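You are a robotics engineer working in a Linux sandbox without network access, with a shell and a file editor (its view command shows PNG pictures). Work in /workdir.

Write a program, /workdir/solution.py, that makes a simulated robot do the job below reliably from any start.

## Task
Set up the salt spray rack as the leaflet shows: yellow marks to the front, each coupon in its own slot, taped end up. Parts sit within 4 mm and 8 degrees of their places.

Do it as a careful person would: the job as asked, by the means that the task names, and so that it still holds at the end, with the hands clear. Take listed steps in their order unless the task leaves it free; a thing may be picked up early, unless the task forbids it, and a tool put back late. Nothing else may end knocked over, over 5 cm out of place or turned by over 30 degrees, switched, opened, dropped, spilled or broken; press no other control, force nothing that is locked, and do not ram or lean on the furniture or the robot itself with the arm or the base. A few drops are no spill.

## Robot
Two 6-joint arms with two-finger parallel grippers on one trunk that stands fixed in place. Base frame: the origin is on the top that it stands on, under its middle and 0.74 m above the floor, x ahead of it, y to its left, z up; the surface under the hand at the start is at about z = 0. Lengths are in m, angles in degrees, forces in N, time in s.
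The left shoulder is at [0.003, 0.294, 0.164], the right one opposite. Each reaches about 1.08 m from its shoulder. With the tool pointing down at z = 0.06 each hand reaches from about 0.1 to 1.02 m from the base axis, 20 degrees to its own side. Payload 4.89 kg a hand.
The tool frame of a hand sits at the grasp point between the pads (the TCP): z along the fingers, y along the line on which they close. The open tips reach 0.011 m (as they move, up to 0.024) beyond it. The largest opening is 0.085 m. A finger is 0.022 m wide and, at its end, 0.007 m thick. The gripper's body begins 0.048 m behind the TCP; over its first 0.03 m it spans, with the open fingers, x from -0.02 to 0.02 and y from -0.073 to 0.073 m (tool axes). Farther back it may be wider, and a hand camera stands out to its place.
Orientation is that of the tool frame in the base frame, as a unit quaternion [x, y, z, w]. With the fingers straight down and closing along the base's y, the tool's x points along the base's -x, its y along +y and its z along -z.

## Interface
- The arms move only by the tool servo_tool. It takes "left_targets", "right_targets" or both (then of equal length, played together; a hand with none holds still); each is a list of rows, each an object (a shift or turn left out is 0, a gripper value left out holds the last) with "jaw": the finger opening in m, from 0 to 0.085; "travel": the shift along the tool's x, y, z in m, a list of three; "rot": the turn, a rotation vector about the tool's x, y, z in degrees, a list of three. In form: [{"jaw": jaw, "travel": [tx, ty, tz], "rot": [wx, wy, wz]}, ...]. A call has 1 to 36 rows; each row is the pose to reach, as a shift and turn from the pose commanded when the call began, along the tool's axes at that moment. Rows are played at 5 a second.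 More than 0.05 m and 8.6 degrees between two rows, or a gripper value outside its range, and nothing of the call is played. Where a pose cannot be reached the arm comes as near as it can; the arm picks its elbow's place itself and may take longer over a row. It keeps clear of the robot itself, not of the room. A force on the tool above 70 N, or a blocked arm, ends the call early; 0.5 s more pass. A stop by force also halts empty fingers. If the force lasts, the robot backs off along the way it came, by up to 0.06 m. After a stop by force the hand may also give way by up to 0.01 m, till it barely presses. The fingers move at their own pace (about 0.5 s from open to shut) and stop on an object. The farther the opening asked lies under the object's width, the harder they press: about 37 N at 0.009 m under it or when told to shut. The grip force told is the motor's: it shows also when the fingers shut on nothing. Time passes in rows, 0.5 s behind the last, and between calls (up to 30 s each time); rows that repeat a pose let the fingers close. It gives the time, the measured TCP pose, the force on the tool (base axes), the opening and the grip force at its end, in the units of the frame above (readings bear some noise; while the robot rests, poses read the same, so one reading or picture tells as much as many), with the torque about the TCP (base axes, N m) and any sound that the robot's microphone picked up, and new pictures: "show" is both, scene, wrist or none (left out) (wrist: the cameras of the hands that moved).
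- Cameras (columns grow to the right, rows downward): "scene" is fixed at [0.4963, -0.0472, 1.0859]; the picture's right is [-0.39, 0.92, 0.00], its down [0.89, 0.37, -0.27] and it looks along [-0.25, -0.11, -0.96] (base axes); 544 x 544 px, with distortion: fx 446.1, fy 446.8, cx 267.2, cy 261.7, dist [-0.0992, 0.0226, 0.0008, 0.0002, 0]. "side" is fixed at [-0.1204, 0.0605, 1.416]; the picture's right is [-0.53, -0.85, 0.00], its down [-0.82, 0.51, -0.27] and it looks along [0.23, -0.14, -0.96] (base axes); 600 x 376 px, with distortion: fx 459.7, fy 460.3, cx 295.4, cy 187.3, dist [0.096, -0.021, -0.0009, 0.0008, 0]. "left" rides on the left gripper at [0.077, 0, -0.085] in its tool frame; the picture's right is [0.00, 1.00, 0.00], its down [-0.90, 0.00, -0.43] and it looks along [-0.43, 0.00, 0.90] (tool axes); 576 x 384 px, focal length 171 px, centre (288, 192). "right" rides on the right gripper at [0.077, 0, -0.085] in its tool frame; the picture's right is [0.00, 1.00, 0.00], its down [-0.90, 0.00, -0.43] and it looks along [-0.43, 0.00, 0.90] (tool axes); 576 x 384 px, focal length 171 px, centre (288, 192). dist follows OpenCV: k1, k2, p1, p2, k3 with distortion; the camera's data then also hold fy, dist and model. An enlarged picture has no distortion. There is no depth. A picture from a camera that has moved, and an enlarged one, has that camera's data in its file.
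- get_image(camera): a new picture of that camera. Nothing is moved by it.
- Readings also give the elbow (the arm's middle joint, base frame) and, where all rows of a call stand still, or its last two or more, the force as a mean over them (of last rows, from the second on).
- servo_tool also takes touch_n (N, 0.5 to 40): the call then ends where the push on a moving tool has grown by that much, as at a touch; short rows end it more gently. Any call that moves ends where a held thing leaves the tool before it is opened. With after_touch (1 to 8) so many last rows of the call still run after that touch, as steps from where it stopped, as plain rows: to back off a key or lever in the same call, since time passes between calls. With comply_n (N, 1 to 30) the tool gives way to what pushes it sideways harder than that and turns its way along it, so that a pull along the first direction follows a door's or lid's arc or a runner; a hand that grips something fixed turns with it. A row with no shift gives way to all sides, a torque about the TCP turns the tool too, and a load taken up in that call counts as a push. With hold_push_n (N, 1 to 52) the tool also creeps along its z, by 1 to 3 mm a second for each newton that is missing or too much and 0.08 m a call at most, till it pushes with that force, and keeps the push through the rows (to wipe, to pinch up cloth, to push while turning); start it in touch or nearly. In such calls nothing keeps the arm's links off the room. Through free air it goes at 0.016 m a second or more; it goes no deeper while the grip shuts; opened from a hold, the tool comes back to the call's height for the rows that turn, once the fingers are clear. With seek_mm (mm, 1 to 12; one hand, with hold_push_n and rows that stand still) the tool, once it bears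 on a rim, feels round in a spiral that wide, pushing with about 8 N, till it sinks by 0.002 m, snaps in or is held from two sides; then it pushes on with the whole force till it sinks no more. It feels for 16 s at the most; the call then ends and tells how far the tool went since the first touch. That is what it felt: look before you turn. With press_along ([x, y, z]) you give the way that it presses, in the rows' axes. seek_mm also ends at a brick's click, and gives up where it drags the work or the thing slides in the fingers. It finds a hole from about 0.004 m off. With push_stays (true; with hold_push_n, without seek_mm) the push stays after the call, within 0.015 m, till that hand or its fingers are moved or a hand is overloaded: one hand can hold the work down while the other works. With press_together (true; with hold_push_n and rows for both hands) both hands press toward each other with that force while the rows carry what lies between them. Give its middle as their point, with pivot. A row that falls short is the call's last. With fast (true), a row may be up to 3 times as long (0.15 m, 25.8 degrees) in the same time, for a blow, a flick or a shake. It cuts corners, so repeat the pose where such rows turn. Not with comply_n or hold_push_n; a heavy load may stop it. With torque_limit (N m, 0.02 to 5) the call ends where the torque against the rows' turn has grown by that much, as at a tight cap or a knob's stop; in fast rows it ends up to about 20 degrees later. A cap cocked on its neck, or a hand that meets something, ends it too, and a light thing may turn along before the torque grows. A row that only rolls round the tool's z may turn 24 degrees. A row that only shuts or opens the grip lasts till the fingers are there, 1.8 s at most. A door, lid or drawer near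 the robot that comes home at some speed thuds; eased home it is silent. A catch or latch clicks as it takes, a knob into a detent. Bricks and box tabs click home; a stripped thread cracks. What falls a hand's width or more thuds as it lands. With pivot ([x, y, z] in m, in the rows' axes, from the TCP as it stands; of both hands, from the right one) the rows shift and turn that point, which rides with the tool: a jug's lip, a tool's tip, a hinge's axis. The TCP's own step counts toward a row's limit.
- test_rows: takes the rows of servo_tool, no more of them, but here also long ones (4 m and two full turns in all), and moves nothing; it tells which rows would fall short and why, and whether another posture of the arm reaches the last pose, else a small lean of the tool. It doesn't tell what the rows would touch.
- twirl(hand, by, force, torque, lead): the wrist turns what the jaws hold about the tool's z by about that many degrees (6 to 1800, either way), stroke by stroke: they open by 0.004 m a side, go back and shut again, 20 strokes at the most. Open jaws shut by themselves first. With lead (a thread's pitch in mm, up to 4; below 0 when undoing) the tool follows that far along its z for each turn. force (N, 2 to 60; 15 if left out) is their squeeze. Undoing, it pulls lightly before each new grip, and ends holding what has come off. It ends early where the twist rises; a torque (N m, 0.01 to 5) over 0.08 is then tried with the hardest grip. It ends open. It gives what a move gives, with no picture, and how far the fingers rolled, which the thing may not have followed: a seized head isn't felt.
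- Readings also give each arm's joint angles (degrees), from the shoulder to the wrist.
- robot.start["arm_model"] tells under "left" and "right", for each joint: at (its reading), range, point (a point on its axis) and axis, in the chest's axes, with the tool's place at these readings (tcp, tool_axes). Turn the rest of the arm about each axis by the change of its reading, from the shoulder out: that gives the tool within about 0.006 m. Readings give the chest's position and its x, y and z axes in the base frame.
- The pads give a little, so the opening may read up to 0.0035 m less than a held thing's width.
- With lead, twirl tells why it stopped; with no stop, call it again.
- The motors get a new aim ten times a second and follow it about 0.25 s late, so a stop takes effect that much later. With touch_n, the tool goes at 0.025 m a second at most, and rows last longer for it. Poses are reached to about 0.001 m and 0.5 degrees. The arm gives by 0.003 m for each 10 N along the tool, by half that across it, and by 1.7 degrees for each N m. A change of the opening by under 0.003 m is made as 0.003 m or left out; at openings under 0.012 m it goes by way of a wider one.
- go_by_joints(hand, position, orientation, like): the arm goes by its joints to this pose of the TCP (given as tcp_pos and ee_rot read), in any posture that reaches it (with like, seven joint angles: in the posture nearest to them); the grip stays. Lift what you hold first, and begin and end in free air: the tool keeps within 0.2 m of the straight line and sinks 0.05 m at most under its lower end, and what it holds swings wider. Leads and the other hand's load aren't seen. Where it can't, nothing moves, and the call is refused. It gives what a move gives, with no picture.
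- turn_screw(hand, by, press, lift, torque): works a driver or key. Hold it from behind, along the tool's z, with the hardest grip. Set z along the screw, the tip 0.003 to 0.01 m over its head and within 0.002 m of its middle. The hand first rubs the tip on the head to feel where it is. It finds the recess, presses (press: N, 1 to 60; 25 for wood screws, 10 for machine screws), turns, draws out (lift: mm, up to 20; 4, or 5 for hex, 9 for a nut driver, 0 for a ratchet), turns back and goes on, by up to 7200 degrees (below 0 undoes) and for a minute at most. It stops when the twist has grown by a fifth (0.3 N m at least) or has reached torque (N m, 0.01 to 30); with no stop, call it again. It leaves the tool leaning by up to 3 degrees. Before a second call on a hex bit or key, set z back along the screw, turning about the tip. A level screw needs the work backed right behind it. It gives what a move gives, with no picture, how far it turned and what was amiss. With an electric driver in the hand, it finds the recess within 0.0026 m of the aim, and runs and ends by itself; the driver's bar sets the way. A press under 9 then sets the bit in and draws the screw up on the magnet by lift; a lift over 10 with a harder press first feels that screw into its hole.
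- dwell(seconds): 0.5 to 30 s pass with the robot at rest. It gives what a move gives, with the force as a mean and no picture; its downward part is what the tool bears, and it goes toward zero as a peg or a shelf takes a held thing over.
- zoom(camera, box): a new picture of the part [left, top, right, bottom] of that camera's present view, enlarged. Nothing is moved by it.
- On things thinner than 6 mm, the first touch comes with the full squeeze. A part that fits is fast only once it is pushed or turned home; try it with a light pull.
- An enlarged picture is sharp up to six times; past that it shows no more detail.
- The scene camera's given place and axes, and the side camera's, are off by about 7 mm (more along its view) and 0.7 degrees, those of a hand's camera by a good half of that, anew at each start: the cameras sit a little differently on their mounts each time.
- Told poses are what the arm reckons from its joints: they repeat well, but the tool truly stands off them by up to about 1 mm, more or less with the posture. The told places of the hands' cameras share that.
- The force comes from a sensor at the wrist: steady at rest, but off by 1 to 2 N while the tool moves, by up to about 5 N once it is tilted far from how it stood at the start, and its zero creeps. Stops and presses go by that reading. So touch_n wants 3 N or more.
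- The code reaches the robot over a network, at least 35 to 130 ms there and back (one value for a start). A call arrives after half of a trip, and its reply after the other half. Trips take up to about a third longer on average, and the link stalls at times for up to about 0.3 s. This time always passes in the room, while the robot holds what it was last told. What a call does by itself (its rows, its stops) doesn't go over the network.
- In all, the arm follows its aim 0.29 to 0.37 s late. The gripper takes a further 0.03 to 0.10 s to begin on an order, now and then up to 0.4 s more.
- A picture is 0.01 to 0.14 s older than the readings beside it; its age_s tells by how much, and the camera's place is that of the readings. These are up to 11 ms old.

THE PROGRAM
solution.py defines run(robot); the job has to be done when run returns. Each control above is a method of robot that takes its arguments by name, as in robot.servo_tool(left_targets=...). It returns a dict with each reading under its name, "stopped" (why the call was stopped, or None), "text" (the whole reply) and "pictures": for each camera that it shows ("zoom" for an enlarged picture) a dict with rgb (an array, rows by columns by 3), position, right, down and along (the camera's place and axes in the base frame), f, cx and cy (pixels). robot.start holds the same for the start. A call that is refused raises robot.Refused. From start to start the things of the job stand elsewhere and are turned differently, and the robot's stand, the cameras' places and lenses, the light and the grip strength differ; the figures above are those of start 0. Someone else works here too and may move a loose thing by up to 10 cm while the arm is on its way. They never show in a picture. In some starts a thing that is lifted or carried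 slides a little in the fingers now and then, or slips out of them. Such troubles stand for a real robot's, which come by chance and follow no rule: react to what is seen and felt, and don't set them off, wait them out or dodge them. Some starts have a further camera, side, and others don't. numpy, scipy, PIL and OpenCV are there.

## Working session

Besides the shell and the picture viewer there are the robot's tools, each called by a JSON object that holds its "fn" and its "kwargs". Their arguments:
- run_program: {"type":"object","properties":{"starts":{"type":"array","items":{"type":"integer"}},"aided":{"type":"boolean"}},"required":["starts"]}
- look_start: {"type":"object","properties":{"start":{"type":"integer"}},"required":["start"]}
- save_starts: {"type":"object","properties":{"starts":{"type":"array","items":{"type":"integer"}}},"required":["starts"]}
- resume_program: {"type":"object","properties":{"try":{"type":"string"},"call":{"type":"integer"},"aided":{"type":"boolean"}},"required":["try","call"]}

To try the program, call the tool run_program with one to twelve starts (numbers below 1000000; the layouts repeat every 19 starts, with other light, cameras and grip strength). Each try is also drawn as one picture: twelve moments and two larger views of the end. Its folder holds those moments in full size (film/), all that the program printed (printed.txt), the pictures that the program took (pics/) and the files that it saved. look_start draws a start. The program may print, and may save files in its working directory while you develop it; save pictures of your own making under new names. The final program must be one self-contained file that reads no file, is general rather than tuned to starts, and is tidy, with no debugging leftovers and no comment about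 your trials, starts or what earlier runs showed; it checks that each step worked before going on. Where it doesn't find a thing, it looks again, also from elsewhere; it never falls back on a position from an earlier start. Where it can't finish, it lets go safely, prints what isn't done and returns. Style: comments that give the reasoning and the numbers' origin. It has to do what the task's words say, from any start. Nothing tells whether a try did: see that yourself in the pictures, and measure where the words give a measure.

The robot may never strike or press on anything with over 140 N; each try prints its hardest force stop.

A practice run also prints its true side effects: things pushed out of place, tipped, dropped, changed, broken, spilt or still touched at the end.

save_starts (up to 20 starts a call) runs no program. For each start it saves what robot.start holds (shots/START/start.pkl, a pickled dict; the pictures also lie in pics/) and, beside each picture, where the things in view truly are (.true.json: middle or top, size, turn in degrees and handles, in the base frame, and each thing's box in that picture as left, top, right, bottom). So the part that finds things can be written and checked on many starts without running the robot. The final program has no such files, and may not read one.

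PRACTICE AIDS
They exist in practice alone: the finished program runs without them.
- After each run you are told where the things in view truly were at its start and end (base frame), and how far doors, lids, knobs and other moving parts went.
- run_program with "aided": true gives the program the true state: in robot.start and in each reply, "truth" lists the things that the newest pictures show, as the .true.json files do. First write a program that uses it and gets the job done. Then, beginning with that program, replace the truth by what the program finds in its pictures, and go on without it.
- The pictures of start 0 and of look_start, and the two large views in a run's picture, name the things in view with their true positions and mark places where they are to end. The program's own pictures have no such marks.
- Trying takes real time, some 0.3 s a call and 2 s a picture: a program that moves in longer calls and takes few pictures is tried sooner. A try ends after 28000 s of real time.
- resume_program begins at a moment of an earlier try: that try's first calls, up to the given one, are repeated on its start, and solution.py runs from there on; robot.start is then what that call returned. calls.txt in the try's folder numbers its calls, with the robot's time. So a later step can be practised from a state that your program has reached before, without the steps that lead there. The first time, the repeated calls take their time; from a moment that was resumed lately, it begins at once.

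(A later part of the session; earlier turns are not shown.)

```bash
cd /workdir; cat src/60_views.py src/65_search.py; cat see.py; cat devtail.py
```

```text
# ------------------------------------------------------------------ pictures
# A hand's camera in its tool frame (x right, y down, z ahead), as told.
MOUNT = pose((0.077, 0, -0.085), np.array([[0, 1, 0], [-0.9026, 0, -0.4305], [-0.4305, 0, 0.9026]]).T)
# The table and the top of the base in the light that PAINTS are given for.
TABLE_RGB, BASE_RGB = np.array([52.0, 122.0, 175.0]), np.array([100.0, 111.0, 117.0])


class Camera:
    """What has been found out about a camera: how it truly sits, and its colour cast."""

    def __init__(self, picture):
        self.f, self.centre = picture["f"], np.array([picture["cx"], picture["cy"]])
        self.size = np.array(picture["rgb"].shape[1::-1])
        self.error, self.gain, self.blues, self.whitened = np.eye(4), np.ones(3), [], False

    def part(self, points, margin):
        """The box to enlarge, 3.5 times at most, for points given in the camera's frame."""
        half = middle = self.size / 2
        if points is not None:
            depth = np.maximum(points[:, 2:], 0.03)
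            low, high = (np.clip(extreme(self.centre + self.f * (points[:, :2] + side * margin) / depth, 0), 0, self.size)
                         for extreme, side in ((np.min, -1), (np.max, 1)))
            half = half * np.clip(np.max((high - low) / self.size), 1 / 3.5, 1)
            middle = np.clip((low + high) / 2, half, self.size - half)
        return [int(round(v)) for v in (*(middle - half), *(middle + half))]

    def balance(self, picture):
        """Sets the gains so that the table, which fills much of a picture from high up, has its usual blue."""
        rgb = picture["rgb"][::4, ::4].reshape(-1, 3).astype(float)
        red, blue, bright = colour(rgb).T
        table = (red < -0.4) & (blue > 0.1) & (bright > 4)
        if table.sum() > 100 and not self.whitened:
            self.blues.append(np.median(rgb[table], 0))
            self.gain = TABLE_RGB / np.median(self.blues, 0)

    def whiten(self, views, base, solids):
        """Sets the hue for good by the base's grey top, for glare makes the table paler than it is."""
        top = (base.look.spot_normal[:, 2] > 0.9) & (base.look.spot_paint == PAINT_NAMES.index("grey"))
        X, greys = apply(base.T, base.look.spot[top]), []
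        for view in views:
            if view.camera is self:
                greys += list(view.at(view.rgb, view.project(X[view.sees(X, solids)])) / view.gain)
        if len(greys) > 50:
            hue = BASE_RGB / np.median(greys, 0).clip(1)
            self.gain, self.whitened = hue * self.gain[1] / hue[1], True


class View:
    """A picture with its camera's pose and the solids of the robot that may be in it."""

    def __init__(self, picture, camera, tool, robot):
        self.camera, self.robot, self.f, self.gain = camera, robot, picture["f"], camera.gain
        axes = np.column_stack([picture[k] for k in ("right", "down", "along")])
        self.told = pose((tool @ MOUNT)[:3, 3], Rotation.from_matrix(axes).as_matrix())
        self.centre = np.array([picture["cx"], picture["cy"]]) - 0.5
        rgb = picture["rgb"] * self.gain
        self.rgb = cv2.GaussianBlur(rgb.astype(np.float32), (0, 0), 0.8)
        self.last = np.array(rgb.shape[1::-1]) - 1
        self.code = (np.minimum(self.rgb, 255).astype(np.int32) // 4) @ np.array([4096, 64, 1], np.int32)

    @property
    def T(self):
        return self.told @ self.camera.error

    def project(self, X):
        d = apply(inv(self.T), X)
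        return self.centre + self.f * d[..., :2] / np.maximum(d[..., 2:], 1e-4)

    def shows(self, uv, margin=3):
        return np.all((uv > margin) & (uv < self.last - margin), -1)

    def at(self, image, uv):
        u, v = np.moveaxis(np.clip(uv + 0.5, 0, self.last).astype(int), -1, 0)
        return image[v, u]

    def likeness(self, paint, uv):
        return LIKENESS[paint, self.at(self.code, uv)]

    def rays(self, uv):
        return apply(self.T, np.insert((uv - self.centre) / self.f, 2, 1, -1)) - self.T[:3, 3]

    def cover(self, X):
        """The pixels (every second one) inside the outline of the points X, or next to it."""
        mask = np.zeros(self.code[::2, ::2].shape, np.uint8)
        if len(X):
            cv2.fillConvexPoly(mask, cv2.convexHull(np.clip(self.project(X) / 2, -1e4, 1e4).round().astype(np.int32)), 1)
        return cv2.dilate(mask, None) > 0

    @cached_property
    def unblocked(self):
        """The pixels in which the robot is not before the table, worked out for every eighth."""
        u, v = np.meshgrid(np.arange(3.5, self.last[0], 8), np.arange(3.5, self.last[1], 8))
        ray, eye = self.rays(np.column_stack([u.ravel(), v.ravel()])), self.T[:3, 3]
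        X = eye + ray * (eye[2] / np.maximum(-ray[:, 2:], 0.05))
        seen = (self.sees(X, []) & (ray[:, 2] < -0.05)).reshape(u.shape).astype(np.uint8)
        return cv2.resize(seen, self.code.shape[::-1], interpolation=cv2.INTER_NEAREST) > 0

    def sees(self, X, solids):
        """Which points lie in the picture with neither the solids nor the robot before them."""
        seen, eye = self.shows(self.project(X)), self.T[:3, 3]
        if seen.any():
            middle = X[seen].mean(0)
            spread = norm(X[seen] - middle).max()
            for s in solids + self.robot:
                t = np.clip((s.T[:3, 3] - eye) @ (middle - eye) / np.sum((middle - eye) ** 2), 0, 1)
                if norm(eye + t * (middle - eye) - s.T[:3, 3]) < norm(s.reach) * (1 + spread / norm(middle - eye)) + t * spread:
                    seen &= ~s.blocks(eye, X)
        return seen


# ------------------------------------------------------------------ fitting a thing to its edges
PEAKS = 4


class Edges:
    """A thing's edge points in one view, each with the picture's edges within `reach` (m) of it."""

    def __init__(self, view, look, T, solids, reach):
        eye = view.T[:3, 3]
        i, outward, crease = look.outline(apply(inv(T), eye))
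        seen = view.sees(apply(T, look.rim[i]), solids + [s.moved(T) for s in look.solids])
        i, outward, self.crease = i[seen], outward[seen], crease[seen]
        self.view, self.X = view, apply(T, look.rim[i])
        if not len(i):
            return
        uv = view.project(self.X)
        along = unit(view.project(apply(T, look.rim[i] + 1e-5 * look.tangent[i])) - uv)
        out = along[:, ::-1] * [1, -1]
        out *= np.sign(np.sum(out * (view.project(apply(T, look.rim[i] + 1e-5 * outward)) - uv), 1))[:, None]
        # How the point moves along `out` in the picture (px) for a shift in the room (m).
        self.rate = np.column_stack([np.sum(out * (view.project(self.X + d) - uv), 1) / 1e-5 for d in 1e-5 * np.eye(3)])
        self.scale = view.f / norm(self.X - eye)
        wide = int(min(reach * self.scale.mean(), 60)) + 4
        steps = np.arange(-wide, wide + 1)
        line = uv[:, None] + steps[:, None] * out[:, None]
        rgb = np.mean([cv2.remap(view.rgb, (line + k * along[:, None]).astype(np.float32), None, cv2.INTER_LINEAR,
                                 borderMode=cv2.BORDER_REPLICATE) for k in (-1.5, 0, 1.5)], 0)
        # A change of hue counts for more than one of brightness, which shadows make as well.
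        change = rgb[:, 2:] - rgb[:, :-2]
        change = norm(change - 0.6 * change.mean(-1, keepdims=True))
        a, b, c = change[:, :-2], change[:, 1:-1], change[:, 2:]
        inside, outside = (view.likeness(look.rim_paint[i, None], line[:, 2:-2] + k * out[:, None]) for k in (-2.2, 2.2))
        merit = (b >= a) * (b > c) * b * b / (b * b + 4 ** 2) * (0.3 + 0.7 * inside)
        merit *= np.where(self.crease[:, None], 0.4, 1 - 0.4 * outside) * view.shows(line[:, 2:-2], 2)
        offset = steps[2:-2] + 0.5 * (a - c) / np.minimum(a - 2 * b + c, -1e-6)
        best = np.argsort(-merit, 1)[:, :PEAKS]
        self.offset, self.merit = np.take_along_axis(offset, best, 1), np.take_along_axis(merit, best, 1)
        self.full = np.where(self.crease, 0.4, 1.0)

    def slopes(self, F):
        """The points' moves in the picture for small shifts and turns along and about the axes of F."""
        return np.hstack([self.rate @ F[:3, :3], np.cross(self.X - F[:3, 3], self.rate) @ F[:3, :3]])


def slack(shifts, turns):
    """How far a pose may be off along (mm) and about (degrees) the three axes."""
    return np.concatenate([np.array(shifts) / 1000, np.radians(turns)])


def align(edges, J, reach, tries):
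    """The unknowns z (in units of their slack) that lay most edge points on edges; J is px per unit.

    Each try draws the points to the edges near them, in a range that narrows to a
    pixel; several tries keep a line from settling on its neighbour."""
    offset, merit, scale = (np.concatenate([getattr(e, k) for e in edges]) for k in ("offset", "merit", "scale"))
    rng = np.random.default_rng(0)
    z = rng.normal(size=(tries, J.shape[1]))
    z *= np.minimum(1, rng.uniform(0, 0.7 * reach, tries) / (np.std(z @ J.T / scale, 1) + 1e-9))[:, None]
    z[0] = 0
    for width in np.geomspace(0.35 * reach, 0.00025, 9):
        sigma = np.hypot(width * scale, 0.8)
        miss = offset - (z @ J.T)[..., None]
        near = merit * np.exp(-0.5 * (miss / sigma[:, None]) ** 2)
        # Neighbouring points share their errors, so ten of them count as one.
        weight = 0.1 / (near.sum(-1) + 0.2) / sigma ** 2
        H = (J.T * (weight * near.sum(-1))[:, None]) @ J + np.eye(J.shape[1])
        z += np.linalg.solve(H, ((weight * np.sum(near * miss, -1)) @ J - 0.3 * z)[..., None])[..., 0]
    return z[np.argmax(near.max(-1).sum(-1) - 0.5 * np.sum(z * z, 1))]


def fit(look, T, views, solids, play, axes=None, reach=0.008):
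    """The pose near T that suits the views best; `play` is the slack about `axes` (default: its own)."""
    while True:
        edges = [e for e in (Edges(v, look, T, solids, reach) for v in views) if len(e.X)]
        if not edges:
            return T
        F = T @ shift(*look.centre) if axes is None else axes
        z = align(edges, np.vstack([e.slopes(F) for e in edges]) * play, reach, 24 if reach > 0.002 else 1)
        T = F @ small(z * play) @ inv(F) @ T
        if reach < 0.002:
            return T
        reach /= 2.5


def colours(look, T, view, solids):
    """For each point on a thing's faces: how squarely the view shows it, and how well its colour suits.

    Seen at under 15 degrees a face only mirrors what is behind it, so it does not count."""
    X = apply(T, look.spot)
    facing = np.sum(look.spot_normal @ T[:3, :3].T * unit(view.T[:3, 3] - X), 1)
    facing *= (facing > 0.25) & view.sees(X, solids + [s.moved(T) for s in look.solids])
    return facing, view.likeness(look.spot_paint, view.project(X))


def agreement(look, T, views, solids):
    """How much of the thing is in view, and the shares of its edges and colours that are found there."""
    found = due = painted = spots = 0
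    for view in views:
        e = Edges(view, look, T, solids, 0.001)
        if len(e.X):
            sigma = np.hypot(0.0005 * e.scale, 1)[:, None]
            found += np.sum(np.max(e.merit * np.exp(-0.5 * (e.offset / sigma) ** 2), 1))
            due += e.full.sum()
        facing, suits = colours(look, T, view, solids)
        painted += facing @ suits
        spots += facing.sum()
    return due, found / max(due, 1), painted / max(spots, 1)


STANDING = slack((8, 8, 0), (0, 0, 5))
# The task gives the hand cameras' error as about 4 mm and 0.4 degrees.
MOUNT_SLACK = slack((5, 5, 5), (0.5, 0.5, 0.5))


def calibrate(things, views, hiding):
    """Fits the places of standing things and the cameras' errors together.

    A camera's error turns with its hand while the things stay, so views from
    different sides tell the two apart."""
    cameras = list({id(v.camera): v.camera for v in views}.values())
    for reach in (0.016, 0.008, 0.004, 0.002, 0.001):
        edges, rows = [], []
        for i, thing in enumerate(things):
            for view in views:
                e = Edges(view, thing.look, thing.T, hiding(thing), reach)
                if len(e.X):
                    J = np.zeros((len(e.X), len(things) + len(cameras), 6))
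                    J[:, i] = e.slopes(thing.T) * STANDING
                    J[:, len(things) + cameras.index(view.camera)] = -e.slopes(view.T) * MOUNT_SLACK
                    edges.append(e)
                    rows.append(J.reshape(len(J), -1))
        if not edges:
            return
        z = align(edges, np.vstack(rows), reach, 1).reshape(-1, 6)
        for thing, step in zip(things, z):
            thing.T = thing.T @ small(step * STANDING)
        for camera, step in zip(cameras, z[len(things):]):
            camera.error = camera.error @ small(step * MOUNT_SLACK)


# ------------------------------------------------------------------ finding things
TABLE = PAINT_NAMES.index("table")


def table_extent(views):
    """The blue top's near, far, right and left edge. Walls stand on the last three."""
    x, y = np.meshgrid(np.arange(-0.4, 1.1, 0.005), np.arange(-1.2, 1.2, 0.005), indexing="ij")
    blue = seen = 0
    for view in views:
        uv = view.project(np.stack([x, y, 0 * x], -1))
        clear = view.shows(uv) & view.at(view.unblocked, uv)
        seen, blue = seen + clear, blue + clear * (view.likeness(TABLE, uv) > 0.5)
    top = cv2.morphologyEx((blue > 0.4 * seen).astype(np.uint8), cv2.MORPH_OPEN, np.ones((5, 5)))
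    # A row or column belongs to the table if 15 cm of it are blue.
    rows, columns = x[top.sum(1) >= 30, 0], y[0, top.sum(0) >= 30]
    if not (len(rows) and len(columns)):
        raise Trouble("the table top is not in view")
    # Whatever is hidden, it reaches at least round the feet of mast and arms.
    return np.array([min(rows.min(), -0.05), rows.max(), min(columns.min(), -0.52), max(columns.max(), 0.52)])


class Clues:
    """Where a view has colours of `look` that neither the table nor a known thing accounts for."""

    def __init__(self, view, look, known, table):
        self.view, self.look = view, look
        code = view.code[::2, ::2]
        top = np.stack(np.meshgrid(np.linspace(*table[:2], 30), np.linspace(*table[2:], 30), 0), -1).reshape(-1, 3)
        usable = view.unblocked[::2, ::2] & view.cover(top[apply(inv(view.T), top)[:, 2] > 0.02])
        new = 1 - LIKENESS[TABLE, code]
        for thing in known:
            if not view.shows(view.project(apply(thing.T, thing.look.spot))).any():
                continue
            if thing.kind is LEAFLET:  # its drawings show every part
                usable &= ~view.cover(apply(thing.T, [*thing.look.corners, (-0.21, 0.097, 0), (0.21, 0.097, 0)]))
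                continue
            for block in thing.look.blocks:
                inside = view.cover(apply(thing.T, np.vstack([block.low, block.top])))
                new[inside] *= 1 - LIKENESS[PAINT_NAMES.index(block.paint), code[inside]]
        # A pixel speaks for the thing if it has its colour and is new, and against it if it has not.
        paints, self.layer = np.unique(look.spot_paint, return_inverse=True)
        like = np.array([LIKENESS[paint, code] for paint in paints])
        self.maps = np.pad(usable * (like * (new - 0.15) - 0.45 * (1 - like)), ((0, 0), (1, 1), (1, 1)))
        lens = np.array([[view.f, 0, view.centre[0] + 3], [0, view.f, view.centre[1] + 3], [0, 0, 2]])
        self.onto_maps = lens @ inv(view.T)[:3]

    def gain(self, T, spots):
        """The clues that the thing would cover in each of the poses T, judged by its first so many points."""
        P, N = self.look.spot[:spots], self.look.spot_normal[:spots]
        u, v, w = (self.onto_maps @ T).astype(np.float32).transpose(1, 0, 2) @ np.insert(P, 3, 1, 1).T.astype(np.float32)
        w = np.maximum(w, 0.1)
        u, v = ((a / w).clip(0, n - 1).astype(np.int32) for a, n in zip((u, v), self.maps.shape[:0:-1]))
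        eye = np.einsum("ki,kij->kj", self.view.T[:3, 3] - T[:, :3, 3], T[:, :3, :3])
        area = np.maximum(eye @ N.T - np.sum(P * N, 1), 0).astype(np.float32) / (w * w * w)
        return np.mean(area * self.maps[self.layer[:spots], v, u], 1)


def turns(vectors):
    T = np.tile(np.eye(4), (len(vectors), 1, 1))
    T[:, :3, :3] = Rotation.from_rotvec(vectors).as_matrix()
    return T


def candidates(look, clues, area, lie, rng):
    """Poses whose colours suit the clues, with their gains, best first; `lie` is how it lies, or None for anyhow.

    Random poses all over `area` are sifted with ever more points of the thing,
    and the best of them climb on by random steps."""
    def best(T, spots, n):
        # No one patch of the table gets more than a fifth of the places: it may only look alike.
        T = T[np.argsort(-sum(c.gain(T, spots) for c in clues))[:10 * n]]
        patches = np.floor((T[:, :2, :3] @ look.centre + T[:, :2, 3]) / (2 * look.size)) @ (1, 1000)
        rank = np.zeros(len(T))
        for patch in set(patches):
            rank[patches == patch] = np.arange(np.sum(patches == patch))
        return T[rank < n / 5][:n]

    def lowest(T):
        return np.min(T[:, 2, :3] @ look.corners[::1 + len(look.corners) // 50].T + T[:, 2, 3:], 1)

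    near, far, right, left = area
    anyhow = lie is None
    n = int(np.clip((far - near) * (left - right) * (3e5 if anyhow else 4e4), 3000, 1.5e5))
    T = turns(rng.uniform(0, 2 * np.pi, (n, 1)) * UP) @ (turns(rng.normal(size=(n, 3)) * 1.5) if anyhow else lie)
    T[:, 2, 3] += rng.exponential(0.012, n) * anyhow - lowest(T)
    T[:, :2, 3] = rng.uniform((near, right), (far, left), (n, 2)) - T[:, :2, :3] @ look.centre
    T = best(best(T, 24, 2000), 120, 60 if anyhow else 30)
    free = np.array([1] * 6 if anyhow else [1, 1, 0, 0, 0, 1])
    for size in np.geomspace(0.5, 0.03, 14 if anyhow else 9):
        step = rng.normal(size=(len(T) * 24, 6)) * free * size * rng.uniform(0.2, 1, (len(T) * 24, 1))
        step[::24] = 0
        step[1::24], step[2::24], step[3::24] = np.pi * np.eye(6)[3:] * free  # end for end
        tried = np.repeat(T, 24, 0) @ shift(*look.centre)
        middles = tried[:, :3, 3] + step[:, :3] * look.size * 0.6
        tried = turns(step[:, 3:]) @ tried
        tried[:, :3, 3] = middles - tried[:, :3, :3] @ look.centre
        tried[:, 2, 3] -= np.minimum(lowest(tried), 0)
        gain = sum(c.gain(tried, 200) for c in clues).reshape(-1, 24)
        order = np.argsort(-gain.max(1))[:max(30, int(0.85 * len(T)))]
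        T, gain = tried.reshape(-1, 24, 4, 4)[order, gain.argmax(1)[order]], gain.max(1)[order]
    return zip(gain, T)
# see.py run id id ...: draws logged views with the things as the program had them at the next view
from vd import *
def load(r): return pickle.load(open(f'/workdir/runs/{r}/log.pkl','rb'))
def view(l):
    p=dict(l['pic'],rgb=rgb(l));c=Camera(p);c.error,c.gain=l['cam'];return mkview(l,{l['hand']:c})
def scene(l):
    S=Scene();S.table=l["table"];S.stand.kind=STAND
    for t,(T,k) in zip(S.things,l['things']): t.T,t.known=T,k
    return S
if __name__=='__main__':
    L=load(sys.argv[1]);ims=[]
    for a in sys.argv[2:]:
        i=int(a.rstrip('r'));v=view(L[i]);S=scene(L[i])
        im=draw(v,[] if a.endswith('r') else [(t.look,t.T) for t in S.things if t.T is not None],S.hiding(None));cv2.putText(im,a,(5,20),0,.7,(255,255,255),2);ims.append(im)
    mont(ims,'v/a.png',min(3,len(ims)))


# ======================= development only: logging and injected mishaps =======================
import pickle as _pk, time as _tm, traceback as _tb, os as _os
np.set_printoptions(precision=1, suppress=True, linewidth=200)
_D = dict(job=None, depth=0, truth={}, pics=[], t0=_tm.time())
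_LOG = open(_os.environ.get('DEVLOG', 'log.txt'), 'w')
def _say(*a):
    j = _D['job']; print(f"{j.state['time_s']:6.1f}", ' ' * _D['depth'], *a, file=_LOG, flush=True)
def _kn(n):
    for k in [c.name for c in COUPONS]:
        if n.startswith(k + ' '): return k
    return [k for k in ('stand', 'comb', 'collector', 'rest', 'funnel', 'base', 'leaflet') if k in n][0]
def _err(t):
    if t.T is None: return 'none'
    s = f"{np.round(t.middle() * 1e3).astype(int).tolist()} tilt {angle(t.T[:3, 2], UP):.0f} yaw {yaw_of(t.T):.0f}"
    c = _D['truth'].get(t.name)
    if c:
        x = min(c, key=lambda x: norm(np.array(x['centre']) - t.middle()))
        s += f" ERR {(t.middle() - x['centre']) * 1e3} true tilt {x['tilt']} yaw {x['yaw']:.0f}"
    return s
def _wrap(cls, name, before=None, after=None):
    f = getattr(cls, name)
    def g(self, *a, **k):
        if before: _say(name, before(self, *a, **k)); _D['depth'] += 1
        t = _tm.process_time()
        try: r = f(self, *a, **k)
        finally:
            if before: _D['depth'] -= 1
        if after:
            s = after(self, r, *a, **k)
            if s: _say(name, '->', s, f'[{_tm.process_time() - t:.0f}s]' if _tm.process_time() - t > 2 else '')
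        return r
    setattr(cls, name, g)
_call = Arms.call
def _call2(self, name, **k):
    q0 = {h: self.joints(h) for h in HANDS}; T0 = {h: self.tool(h) for h in HANDS}
    r = _call(self, name, **k); _D['n'] = _D.get('n', 0) + 1; _D['last'] = (q0, T0, k, r.get('text', ''))
    if r.get('truth'):
        tr = {}
        for x in r['truth']: tr.setdefault(_kn(x['name']), []).append(x)
        _D['truth'] = tr
    if r.get('stopped') and 'as was asked' not in r['stopped']: _say('STOP', r['stopped'], f"call {_D['n']}")
    if 'heard' in r.get('text', ''): _say('HEARD', r['text'].split('heard')[1][:30].split('\n')[0])
    return r
Arms.call = _call2
_look = Body.look
def _look2(self, hand, *a, **k):
    v = _look(self, hand, *a, **k); v.id = len(_D['pics'])
    p = {n: x for n, x in self.state['pictures']['zoom'].items()}
    if 'rgb' in p and p['rgb'].size > 100: p['jpg'] = cv2.imencode('.jpg', p.pop('rgb'), [1, 97, cv2.IMWRITE_JPEG_SAMPLING_FACTOR, cv2.IMWRITE_JPEG_SAMPLING_FACTOR_444])[1]
    c = self.cameras[hand]
    _D['pics'].append(dict(hand=hand, T=self.tool(hand), w=self.jaw(hand), q={h: self.joints(h) for h in HANDS}, pic=p, truth=_D['truth'], call=_D['n'],
                           cam=(c.error, c.gain), things=[(t.T, t.known) for t in self.scene.things], table=self.scene.table))
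    return v
Body.look = _look2
_ids = lambda V: str([getattr(v, 'id', -1) for v in V])
_match = Scene.match
def _match2(self, *a, **k):
    r = _match(self, *a, **k); _D['score'] = r[0]; _D['best'] = max(_D.get('best', 0), r[0]); return r
Scene.match = _match2
def _best():
    b = _D.get('best', 0); _D['best'] = 0; return f'{b:.2f}'
def _cams(j): return ' '.join(f"{h} {np.r_[c.error[:3, 3] * 1e3, rotvec(c.error)]}" for h, c in j.cameras.items())
_wrap(Job, 'survey', lambda s: '', lambda s, r: f"table {s.scene.table.round(3).tolist()} {_cams(s)}\n" + '\n'.join(f'          {t.name} {t.known} {_err(t)}' for t in s.scene.things))
_wrap(Job, 'search', lambda s, t: f"{t.name} call {_D['n']}", lambda s, r, t: f'{r} {_err(t)}')
_wrap(Job, 'inspect', lambda s, t: t.name, lambda s, r, t: f'{r} {_err(t)}')
_wrap(Job, 'pick', lambda s, m: f"{m.thing.name} {m.hand} cost {m.cost:.1f} g{m.thing.kind.grasps.index(m.grasp)} w{m.grasp.width * 1e3:.0f} lean {angle(m.pick[:3, 2], -UP):.0f}/{angle(m.put[:3, 2], -UP):.0f} {'' if m.place in s.places else 'DETOUR'} call {_D['n']}", lambda s, r, m: '' if r else 'REPLAN')
_wrap(Job, 'put', lambda s, p: f"{p.kind.name} {'' if p in s.places else 'ASIDE'} call {_D['n']}", lambda s, r, p: 'filled' if p.filled() else 'NOT FILLED' if p in s.places else '')
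_wrap(Planner, 'shove', None, lambda s, m: f'SHOVE {s.thing.name} ' + (f'{m.hand} cost {m.cost:.1f} by {(m.put - m.pick)[:3, 3] * 1e3} lean {angle(m.pick[:3, 2], -UP):.0f}' if m else 'None'))
_wrap(Job, 'post_witness', None, lambda s, r: f'{r} {s.tool(other(s.grip.hand))[:3, 3].round(2).tolist()}')
_wrap(Job, 'recover', lambda s: f"call {_D['n']}")
_wrap(Job, 'check', lambda s: '', lambda s, r: f'{r} lost {[t.name for t in s.scene.lost()]}')
_wrap(Planner, 'detour', None, lambda s, r, *p: f'{s.thing.name} {r and round(r.cost, 1)}')
_wrap(Body, 'drive', None, lambda s, r, h, q, d=True: '' if r or not d else f'NO ROUTE {h} {s.joints(h)} {q}')
_wrap(Scene, 'find', None, lambda s, r, t, V, *a, **k: f'{t.name} {r} {_best()} {_ids(V)} {_err(t) if r else ""}')
_wrap(Scene, 'refit', None, lambda s, r, t, V, *a, **k: f"{t.name} {'ok' if r else 'FAILED'} {_D['score']:.2f} {_ids(V)} {_err(t)}" + _best()[:0])
_review = Scene.review
def _review2(self, V, X):
    k = self.known(); _review(self, V, X); _best()
    g = [t.name for t in k if not t.known]
    if g: _say('GONE', g, _ids(V))
Scene.review = _review2
_held = Scene.refit_held
def _held2(self, t, tool, V):
    _best(); T0 = t.T; T = _held(self, t, tool, V)
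    if T is None: _say('held NOT SEEN', _best(), _ids(V)); return T
    t.T = T; d = (t.middle() - apply(T0, t.look.centre)) @ tool[:3, :3] * 1e3
    _say('held', _best(), _ids(V), 'SLID' if norm(d) > 3 else '', d, rotvec(inv(tool) @ T @ inv(T0) @ tool), _err(t).partition('ERR')[2]); return T
Scene.refit_held = _held2
_anchor = Scene.anchor
def _anchor2(self, v, t):
    T = v.told; _anchor(self, v, t); _say('anchor', t.name, f"{_D['score']:.2f}", (v.told[:3, 3] - T[:3, 3]) * 1e3)
Scene.anchor = _anchor2
_judge = Job.judge
def _judge2(self, t, V):
    T = t.T; r = _judge(self, t, V)
    near = [p for p in self.places if p.kind is t.kind and p.ready() and norm(p.rest()[:3, 3] - T[:3, 3]) < .02]
    if near: _say('judge', r, (apply(T, t.look.centre) - apply(near[0].rest(), t.look.centre)) * 1e3, f'{offset(t.kind, T, near[0].rest())[1]:.1f}')
    return r
Job.judge = _judge2
_line = Arms.line
def _line2(self, hand, T, step=.03, rest=0, touch=None):
    r = _line(self, hand, T, step, rest, touch)
    if touch and (r or step < .003): _say('TOUCH' if step > .003 else 'insert', r, 'short by', f'{norm(self.tool(hand)[:3, 3] - T[:3, 3]) * 1e3:.1f}', f"call {_D['n']}")
    return r
Arms.line = _line2
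_init = Trouble.__init__
def _init2(self, m):
    _init(self, m); _say('TROUBLE', m)
    if 'short' in m:
        q0, T0, k, text = _D['last']; j = _D['job']; h = m.split()[1]; rows = k[h + '_targets']
        Q = solve_arm(h, [T0[h] @ small([*r['travel'], *np.radians(r['rot'])]) for r in rows])
        _say('DETAIL', text[:500].replace('\n', ' | '), '\n from', q0, '\n now', j.joints(h), '\n', np.column_stack([Q, j.space(h).gaps(np.nan_to_num(Q)) * 1e3]))
Trouble.__init__ = _init2

def run(robot):
    j = _D['job'] = Job(robot); _D['n'] = 0
    if 'inject' in globals(): inject(j)
    try: j.run()
    except Exception: _tb.print_exc(limit=-4); _say(_tb.format_exc())
    _say('END', f"calls {_D['n']} pics {len(_D['pics'])} cpu {_tm.process_time():.0f} real {_tm.time() - _D['t0']:.0f}")
    if 'DEVLOG' not in _os.environ: _pk.dump(_D['pics'], open('log.pkl', 'wb'))
```

```bash
cd /workdir; cat src/90_job.py
```

```text
# ------------------------------------------------------------------ the job
# Forces (N) that count as a touch: well over the sensor's drift, and too little to harm a part.
TOUCH, SNAG = 7, 15
# Told to shut this far under a part's width, the jaws press with their full force.
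SQUEEZE = 0.012
# Where a part that has met the rim of its seat is tried next (m, across its axis).
NUDGES = 0.0013 * np.array([(0, 0), (0, 0), (1, 0), (-1, 0), (0, 1), (0, -1), (1, 1), (-1, -1), (1, -1), (-1, 1)])


def leaflet_steps(base):
    """What the leaflet shows, step by step; left and right are as seen from the base's yellow front.

    Combs go in with their yellow marks to the front. Their slots lean back by 20 degrees,
    and a coupon tips 3 degrees farther in its slot."""
    pockets = [Place(COMB, base, shift(x, 0, PLATE_Z), 0.007) for x in (-POCKET_X, POCKET_X)]
    sockets = [Place(COLLECTOR, base, shift(x, 0, PLATE_Z), 0.016) for x in (-SOCKET_X, SOCKET_X)]
    rows = [[Place(kind, pocket, shift(0, y - 0.0036, 0.006) @ turn("x", -20), 0.021,
                   shift(0, y - 0.004, 0.0055) @ turn("x", -23)) for kind, pocket in zip(COUPONS[i:], pockets)]
            for i, y in ((0, 0.03), (2, 0), (4, -0.03))]
    return [pockets, *rows, sockets, [Place(FUNNEL, socket, shift(z=0.048), 0.027) for socket in sockets]]


def square(X, reach):
    return X[0] - reach, X[0] + reach, X[1] - reach, X[1] + reach


class Job(Body):
    def __init__(self, robot):
        super().__init__(robot)
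        self.steps = leaflet_steps(self.scene.base)
        self.places = [place for step in self.steps for place in step]
        self.failed, self.missed = Counter(), Counter()

    # -------------------------------------------------------------- knowing where things are
    def survey(self):
        """Finds the table and what stands on it, and with that how the two cameras truly sit."""
        scene = self.scene
        for hand in HANDS:
            self.line(hand, shift(z=max(0.4 - self.tool(hand)[2, 3], 0)) @ self.tool(hand), rest=2)
        views = [self.look(hand) for hand in HANDS]
        for times in (2, 3):
            scene.table = table_extent(views)
            views = self.sweep(times, views)
            scene.table = table_extent(views)
            scene.take_stock(views)
            self.may_swing = True
        for thing in (scene.leaflet, scene.base, scene.stand):
            if not thing.known:
                raise Trouble(f"the {thing.name} is not in view")
        close = [view for hand in HANDS[::-1] for thing in (scene.base, scene.stand)
                 for view in self.around(thing.points(), 0.32, 2, [hand], subject=thing, margin=0.05)]
        calibrate(scene.known(), views + close, scene.hiding)
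        for camera in self.cameras.values():
            camera.whiten(close, scene.base, scene.hiding(scene.base))
        scene.tell_ends(scene.base, close)
        scene.sort_coupons(close)

    def vouch(self):
        """A part that others still sit in is there, however little of it shows."""
        for place in self.places:
            if place.filled() and place.under() in self.scene.parts:
                place.under().known = True

    def review(self, views, X):
        self.scene.review(views, X)
        self.vouch()

    def hints(self, thing):
        """Poses that a lost thing is likely to be in: where it was, or in a seat made for it."""
        hints = [thing.T] if thing.T is not None else []
        hints += [p.rest() for p in self.places if p.kind is thing.kind and p.ready() and not p.filled()]
        return hints + (self.scene.vacant_holders() if thing.kind in COUPONS and self.scene.stand.known else [])

    def search(self, thing):
        """Looks for a lost thing round where it was, then all over the table; tells whether it was found."""
        scene, was, wrong = self.scene, thing.T, []

        def found(views, area):
            for _ in range(3):
                if not scene.find(thing, views, area, self.hints(thing), True, not_at=wrong):
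                    break
                wrong.append(thing.middle())
                if self.inspect(thing):
                    return True
                thing.T = was
            return False

        if was is not None:
            X = thing.middle()
            views = self.around(patch(X, 0.13), 0.34, 3, slopes=(55, 68, 80))
            self.review(views, X)
            if found(views, square(X, 0.22)):
                return True
        return found(self.sweep(), scene.table)

    def inspect(self, thing):
        """Settles from close by how a thing lies that has been seen roughly; tells whether it is there."""
        scene, X = self.scene, thing.middle()
        views = self.around(thing.points(), 0.17 + 1.2 * thing.look.size, 3, subject=thing, margin=0.035)
        if not views:  # it is checked when the hand comes for it
            return True
        self.review(views, X)
        thing.known = False
        if scene.find(thing, views, square(X, 0.04), self.hints(thing), True):
            scene.tell_ends(thing, views)
            thing.known = scene.refit(thing, views, ANYHOW)
        self.judge(thing, views)
        return thing.known

    def judge(self, thing, views):
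        """Notes which of its places a part that has just been measured is in; tells whether it is in one."""
        for place in self.places:
            if place.part is thing:
                place.part = None
        for place in self.places:
            if place.kind is thing.kind and thing.known and place.ready() and within(thing.kind, thing.T, place.rest(), 0.015, 15):
                self.scene.confirm(place.under(), place.holder_pose(), views)
                # Stricter than the task's 4 mm and 8 degrees: a comb with an end on the rim is 3.5 mm high and 4 degrees off.
                D = thing.middle() - apply(place.rest(), thing.look.centre)
                if D[2] < 0.0025 and within(thing.kind, thing.T, place.rest(), 0.004, 3.5 if thing.kind is COMB else 6):
                    place.part = thing
                    self.scene.put(thing, place.rest())
                    return True
        return False

    def refit_base(self, views):
        """Measures the base anew, and takes the parts in it along; tells whether it is there."""
        base = self.scene.base
        base.known = self.scene.refit(base, views)
        for place in self.places:
            if place.filled() and place.ready():
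                self.scene.put(place.part, place.rest())
        return base.known

    def see_load(self, place=None, witnessed=False):
        """Measures how the held part sits now; returns its hand's view, which also shows the place.

        If `witnessed`, the other hand looks on. Its view is laid on the holder, so that it tells how the two stand to each other."""
        grip = self.grip
        hand, thing = grip.hand, grip.thing
        if self.jaw(hand) < grip.width - SQUEEZE / 2:
            self.lose()
            raise Trouble(f"the {thing.name} has slipped out")
        points = np.vstack([thing.points(), patch(place.goal()[:3, 3], 0.04)]) if place else thing.points()
        views = [self.look(hand, points, 0.02)]
        if witnessed:
            views.append(self.look(other(hand), points, 0.04))
            masked = copy(views[1])
            masked.robot = masked.robot + thing.solids()
            self.scene.anchor(masked, place.under())
            views[1].told = masked.told
        T = self.scene.refit_held(thing, self.tool(hand), views)
        if T is None:
            raise Trouble(f"the {thing.name} is not seen between the fingers")
        thing.T, grip.T = T, inv(T) @ self.tool(hand)
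        grip.plain = self.scene.exposed(thing, T, views)
        views[0].robot += thing.solids()
        return views[0]

    def post_witness(self):
        """Brings the free hand to where it sees the held part from the side; tells whether there is such a place."""
        thing, hands = self.grip.thing, [other(self.grip.hand)]
        return any(self.around(thing.points(), distance, 1, hands, (25, 38, 52), thing) for distance in (0.3, 0.42, 0.55))

    # -------------------------------------------------------------- moving a part
    def stand_off(self, hand, T, jaw):
        """The pose straight behind T that has the tips clear of loose things, as far as there is room."""
        poses = np.array([T @ shift(z=-d) for d in np.arange(0, 0.101, 0.01)])
        paths = [(T, behind) for behind in poses]
        room = (Space(hand, jaw, self.scene.obstacles(), self.scene.table).room(paths) + (0, 0.004)).min(1)
        for i in range(1, len(poses)):
            if room[i] < min(room[0] - 0.002, 0.001) or room[i] < -0.5:
                return poses[i - 1]
            if i * 0.01 >= LIFT and apply(poses[i], (0, 0, tip_reach(jaw)))[2] > OVER_LOOSE:
                break
        return poses[i]

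    def withdraw(self, hand):
        T = self.stand_off(hand, self.tool(hand), self.jaw(hand))
        self.park(other(hand), self.parks(hand, [T]))
        self.line(hand, T, 0.015, rest=2)

    def pick(self, move):
        """Takes a part up; tells False, with nothing touched, if it does not lie quite as planned for."""
        scene, thing, hand, grasp = self.scene, move.thing, move.hand, move.grasp
        jaw, planned = min(grasp.width + PLAY, OPEN), thing.T
        hover = self.stand_off(hand, move.pick, jaw)
        self.set_jaw(hand, jaw)
        if not self.travel(hand, hover, [move.pick, move.put, self.stand_off(hand, move.put, jaw)]):
            raise Trouble(f"there is no way to the {thing.name}")
        known = scene.known()
        self.review([self.look(hand)], thing.middle())
        views = [self.look(hand, thing.points())]
        thing.known = scene.refit(thing, views)
        if thing.known:
            scene.tell_ends(thing, views)
        if scene.known() != known or not within(thing.kind, thing.T, planned, 0.004, 5):
            return False

        def aim():
            return min(thing.T @ thing.kind.alike @ grasp.T, key=lambda T: gap(T, move.pick)[1])

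        self.settle(hand, aim() @ inv(move.pick) @ hover)
        if self.line(hand, aim(), 0.005, touch=TOUCH):
            thing.known = False
            raise Trouble(f"the fingers met something on their way to the {thing.name}")
        self.settle(hand, aim())
        thing.known = scene.refit(thing, views + [self.look(hand, thing.points())], AT_REST)
        if not thing.known:
            raise Trouble(f"the {thing.name} is not between the fingers")
        if grasp.skim and self.line(hand, shift(z=-0.007) @ self.tool(hand), 0.001, touch=TOUCH):
            # The tips swing forward as they shut; they are to end just on the surface.
            advance = (tip_reach(grasp.width) - tip_reach(jaw)) * -self.tool(hand)[2, 2]
            self.line(hand, shift(z=0.8 * advance) @ self.tool(hand))
        self.set_jaw(hand, grasp.width - SQUEEZE)
        # The jaws centre the part between them.
        T = inv(thing.T) @ self.tool(hand)
        self.grip, thing.known = Grip(hand, thing, grasp.width, T @ shift(y=(inv(T) @ inv(thing.T) @ aim())[1, 3])), False
        if abs(self.jaw(hand) - grasp.width) > 0.005:
            self.lose()
            raise Trouble(f"the jaws did not shut on the {thing.name} as they should")
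        if self.line(hand, pose(LIFT * way_out(thing.T)) @ self.tool(hand), 0.005, rest=2, touch=SNAG):
            raise Trouble(f"the {thing.name} is caught on something")
        self.see_load()
        return True

    def put(self, place):
        """Takes the held part to a place, lets it in and sees how it has come to rest."""
        scene, grip = self.scene, self.grip
        hand, thing = grip.hand, grip.thing
        tools, Q, cost = Planner(self, thing, self.failed).ways(hand, grip, place.goal())
        if not len(tools):
            raise Trouble(f"the {thing.name} does not fit in as it is held")
        chosen = tools[np.argmin(cost + 0.5 * norm((Q - self.joints(hand)) * SWEEP))]
        spin = inv(place.goal()) @ chosen @ inv(grip.T)

        def at(height, nudge=(0, 0)):
            return pose(height * way_out(place.goal())) @ place.goal() @ shift(*nudge) @ spin @ grip.T

        def height():
            return (thing.T[:3, 3] - place.goal()[:3, 3]) @ way_out(place.goal())

        def check_holder():
            if place.holder:
                place.under().known = scene.confirm(place.under(), place.holder_pose(), views[-2:])
                self.vouch()
            if not place.ready():
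                raise Trouble(f"the {place.under().name} is not where it was")

        if not self.travel(hand, at(LIFT), [chosen]):
            raise Trouble(f"there is no way to carry the {thing.name}")
        views = [self.see_load(place), self.look(hand)]
        views[1].robot += thing.solids()
        self.review(views[1:], place.goal()[:3, 3])
        if place in self.places and not self.refit_base(views) or not place.ready():
            raise Trouble("the rack is not as it was")
        check_holder()
        witnessed = False
        for i, nudge in enumerate(NUDGES):
            if place.holder and not witnessed and (i == 1 or i == 0 and not grip.plain):
                witnessed = self.post_witness()
                self.see_load(place, witnessed)
            self.settle(hand, at(place.depth + 0.008))
            views.append(self.see_load(place, witnessed))
            check_holder()
            self.settle(hand, at(place.depth + 0.004, nudge))
            # The arm gives by 2 mm before the touch is felt, and the part may have slid up a little.
            touched = self.line(hand, at(-0.007, nudge), 0.002, touch=TOUCH)
            if not touched or height() > 0.0025:
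                self.see_load(place, witnessed)
            if touched and height() < 0.0025:
                break
            self.line(hand, pose((place.depth + 0.008 - height()) * way_out(place.goal())) @ self.tool(hand), 0.008)
        else:
            if place.holder:
                place.under().known = False
            raise Trouble(f"the {thing.name} does not go in")
        self.grip = None
        scene.put(thing, place.rest())
        self.set_jaw(hand, grip.width + PLAY)
        self.withdraw(hand)
        views = [self.look(hand, thing.points(), 0.03)]
        seen = scene.refit(thing, views, ANYHOW)
        scene.tell_ends(thing, views)
        if not (seen and self.judge(thing, views)):
            self.inspect(thing)

    def dislodge(self, thing):
        """Pushes a part that no grasp fits out of its tight spot, if it can; it is then to be looked for anew."""
        move = self.inspect(thing) and Planner(self, thing, self.failed).shove()
        thing.known = False
        if not move:
            return
        hand = move.hand
        self.set_jaw(hand, 0)
        if not self.travel(hand, self.stand_off(hand, move.pick, 0), [move.pick, move.put]):
            raise Trouble(f"there is no way to the {thing.name}")
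        if not self.line(hand, move.pick, 0.005, touch=TOUCH):
            self.line(hand, move.put, 0.005, touch=TOUCH)
            self.line(hand, pose(0.008 * unit(move.pick[:3, 3] - move.put[:3, 3])) @ self.tool(hand), 0.005)
            thing.T = move.place.T
        self.withdraw(hand)

    def put_aside(self):
        """Puts the held part down at the first stop that suits the grip."""
        self.see_load()
        planner = Planner(self, self.grip.thing, self.failed)
        for stop in planner.stops():
            if planner.vacant(stop) and len(planner.ways(self.grip.hand, self.grip, stop.goal())[0]):
                return self.put(stop)
        raise Trouble("there is nowhere to put it")

    def recover(self):
        """Frees the hand after trouble. A part that cannot be put aside is lowered till it touches."""
        hand = self.busy
        if self.grip:
            with suppress(Trouble):
                self.put_aside()
        if self.grip:
            with suppress(Trouble):
                self.line(hand, shift(z=0.015 - self.tool(hand)[2, 3]) @ self.tool(hand), 0.005, touch=TOUCH)
            self.lose()
        self.withdraw(hand)
        self.call("dwell", seconds=2)  # what has fallen comes to rest

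    # -------------------------------------------------------------- the steps
    def waiting(self, places):
        """The loose parts that could go into these places now, each with those that are for its kind."""
        pairs = [(thing, [p for p in places if p.kind is thing.kind and p.ready() and not p.filled()])
                 for thing in self.scene.known(*(p.part for p in self.places))]
        return [(thing, own) for thing, own in pairs if own]

    def rescue(self, move):
        """A part in the rack may bar a shoulder. If the move would so cut another part off, the move that gets it nearer."""
        now, then = self.swings(), self.swings(move)
        if all(then[hand][0] <= now[hand][0] + 2 and then[hand][1] >= now[hand][1] - 2 for hand in HANDS):
            return None
        for thing, own in self.waiting(self.places):
            later = Planner(self, thing, self.failed, then)
            if thing is not move.thing and not (later.direct(thing.T, own) or later.detour(own)):
                first = Planner(self, thing, self.failed).detour(own, later)
                if first:
                    return first
        return None

    def advance(self, places):
        """Makes the easiest move that brings a part to one of the places, or nearer to it."""
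        jobs = [(Planner(self, thing, self.failed), own) for thing, own in self.waiting(places)]
        move = (cheapest(planner.direct(planner.thing.T, own) for planner, own in jobs)
                or cheapest(planner.detour(own) for planner, own in jobs))
        if not move:
            # What this step needs may be missing, misjudged or hemmed in.
            self.missed.clear()
            for planner, _ in jobs:
                self.dislodge(planner.thing)
            raise Trouble(f"there is no {places[0].kind.name} that can be taken")
        move = self.rescue(move) or move
        tried = (move.thing, move.hand), (move.thing, move.hand, move.grasp)
        self.failed.update(tried)
        if self.pick(move):
            self.put(move.place)
        else:
            self.failed.subtract(dict.fromkeys(tried, 0.8))

    def check(self):
        """Looks the finished rack over from all sides; a part that is in doubt counts as lost."""
        scene = self.scene
        views = self.around(np.vstack([p.part.points() for p in self.places]), 0.36, 4, subject=scene.base)
        self.refit_base(views)
        for thing in scene.parts:
            match = scene.match(thing, thing.T, views, ANYHOW)
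            thing.known = match.score >= LIKELY and within(thing.kind, match.T, thing.T, 0.004, 7)
        self.vouch()
        return all(place.filled() for place in self.places)

    def work(self):
        """Does one more piece of the job; tells whether all of it is done."""
        if self.scene.stand.kind is FULL_STAND:
            self.survey()
        for thing in self.scene.things:
            if not thing.known and self.missed[thing] < 2 and not self.search(thing):
                self.missed[thing] += 1
        for step in self.steps:
            places = [place for place in step if not place.filled()]
            if places:
                self.advance(places)
                return False
        return self.check()

    def run(self):
        done, shaken, most, patience = False, False, 0, PATIENCE
        while not done and patience:
            try:
                if shaken:
                    shaken = False
                    self.recover()
                done = self.work()
            except Trouble as trouble:
                print(f"Trouble: {trouble}.")
                shaken = True
            filled = sum(place.filled() for place in self.places)
            most, patience = max(most, filled), PATIENCE if filled > most else patience - 1
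        if self.scene.table is not None:
            with suppress(Trouble):
                if shaken:
                    self.recover()
                self.park(self.busy, self.parks(other(self.busy), [self.tool(other(self.busy))]))
        missing = [place.kind.name for place in self.places if not place.filled()]
        print(f"Not in place: {', '.join(missing)}." if missing else "The rack is set up.")


PATIENCE = 14  # tries without one more part in its place, before the job is given up


def run(robot):
    Job(robot).run()
```

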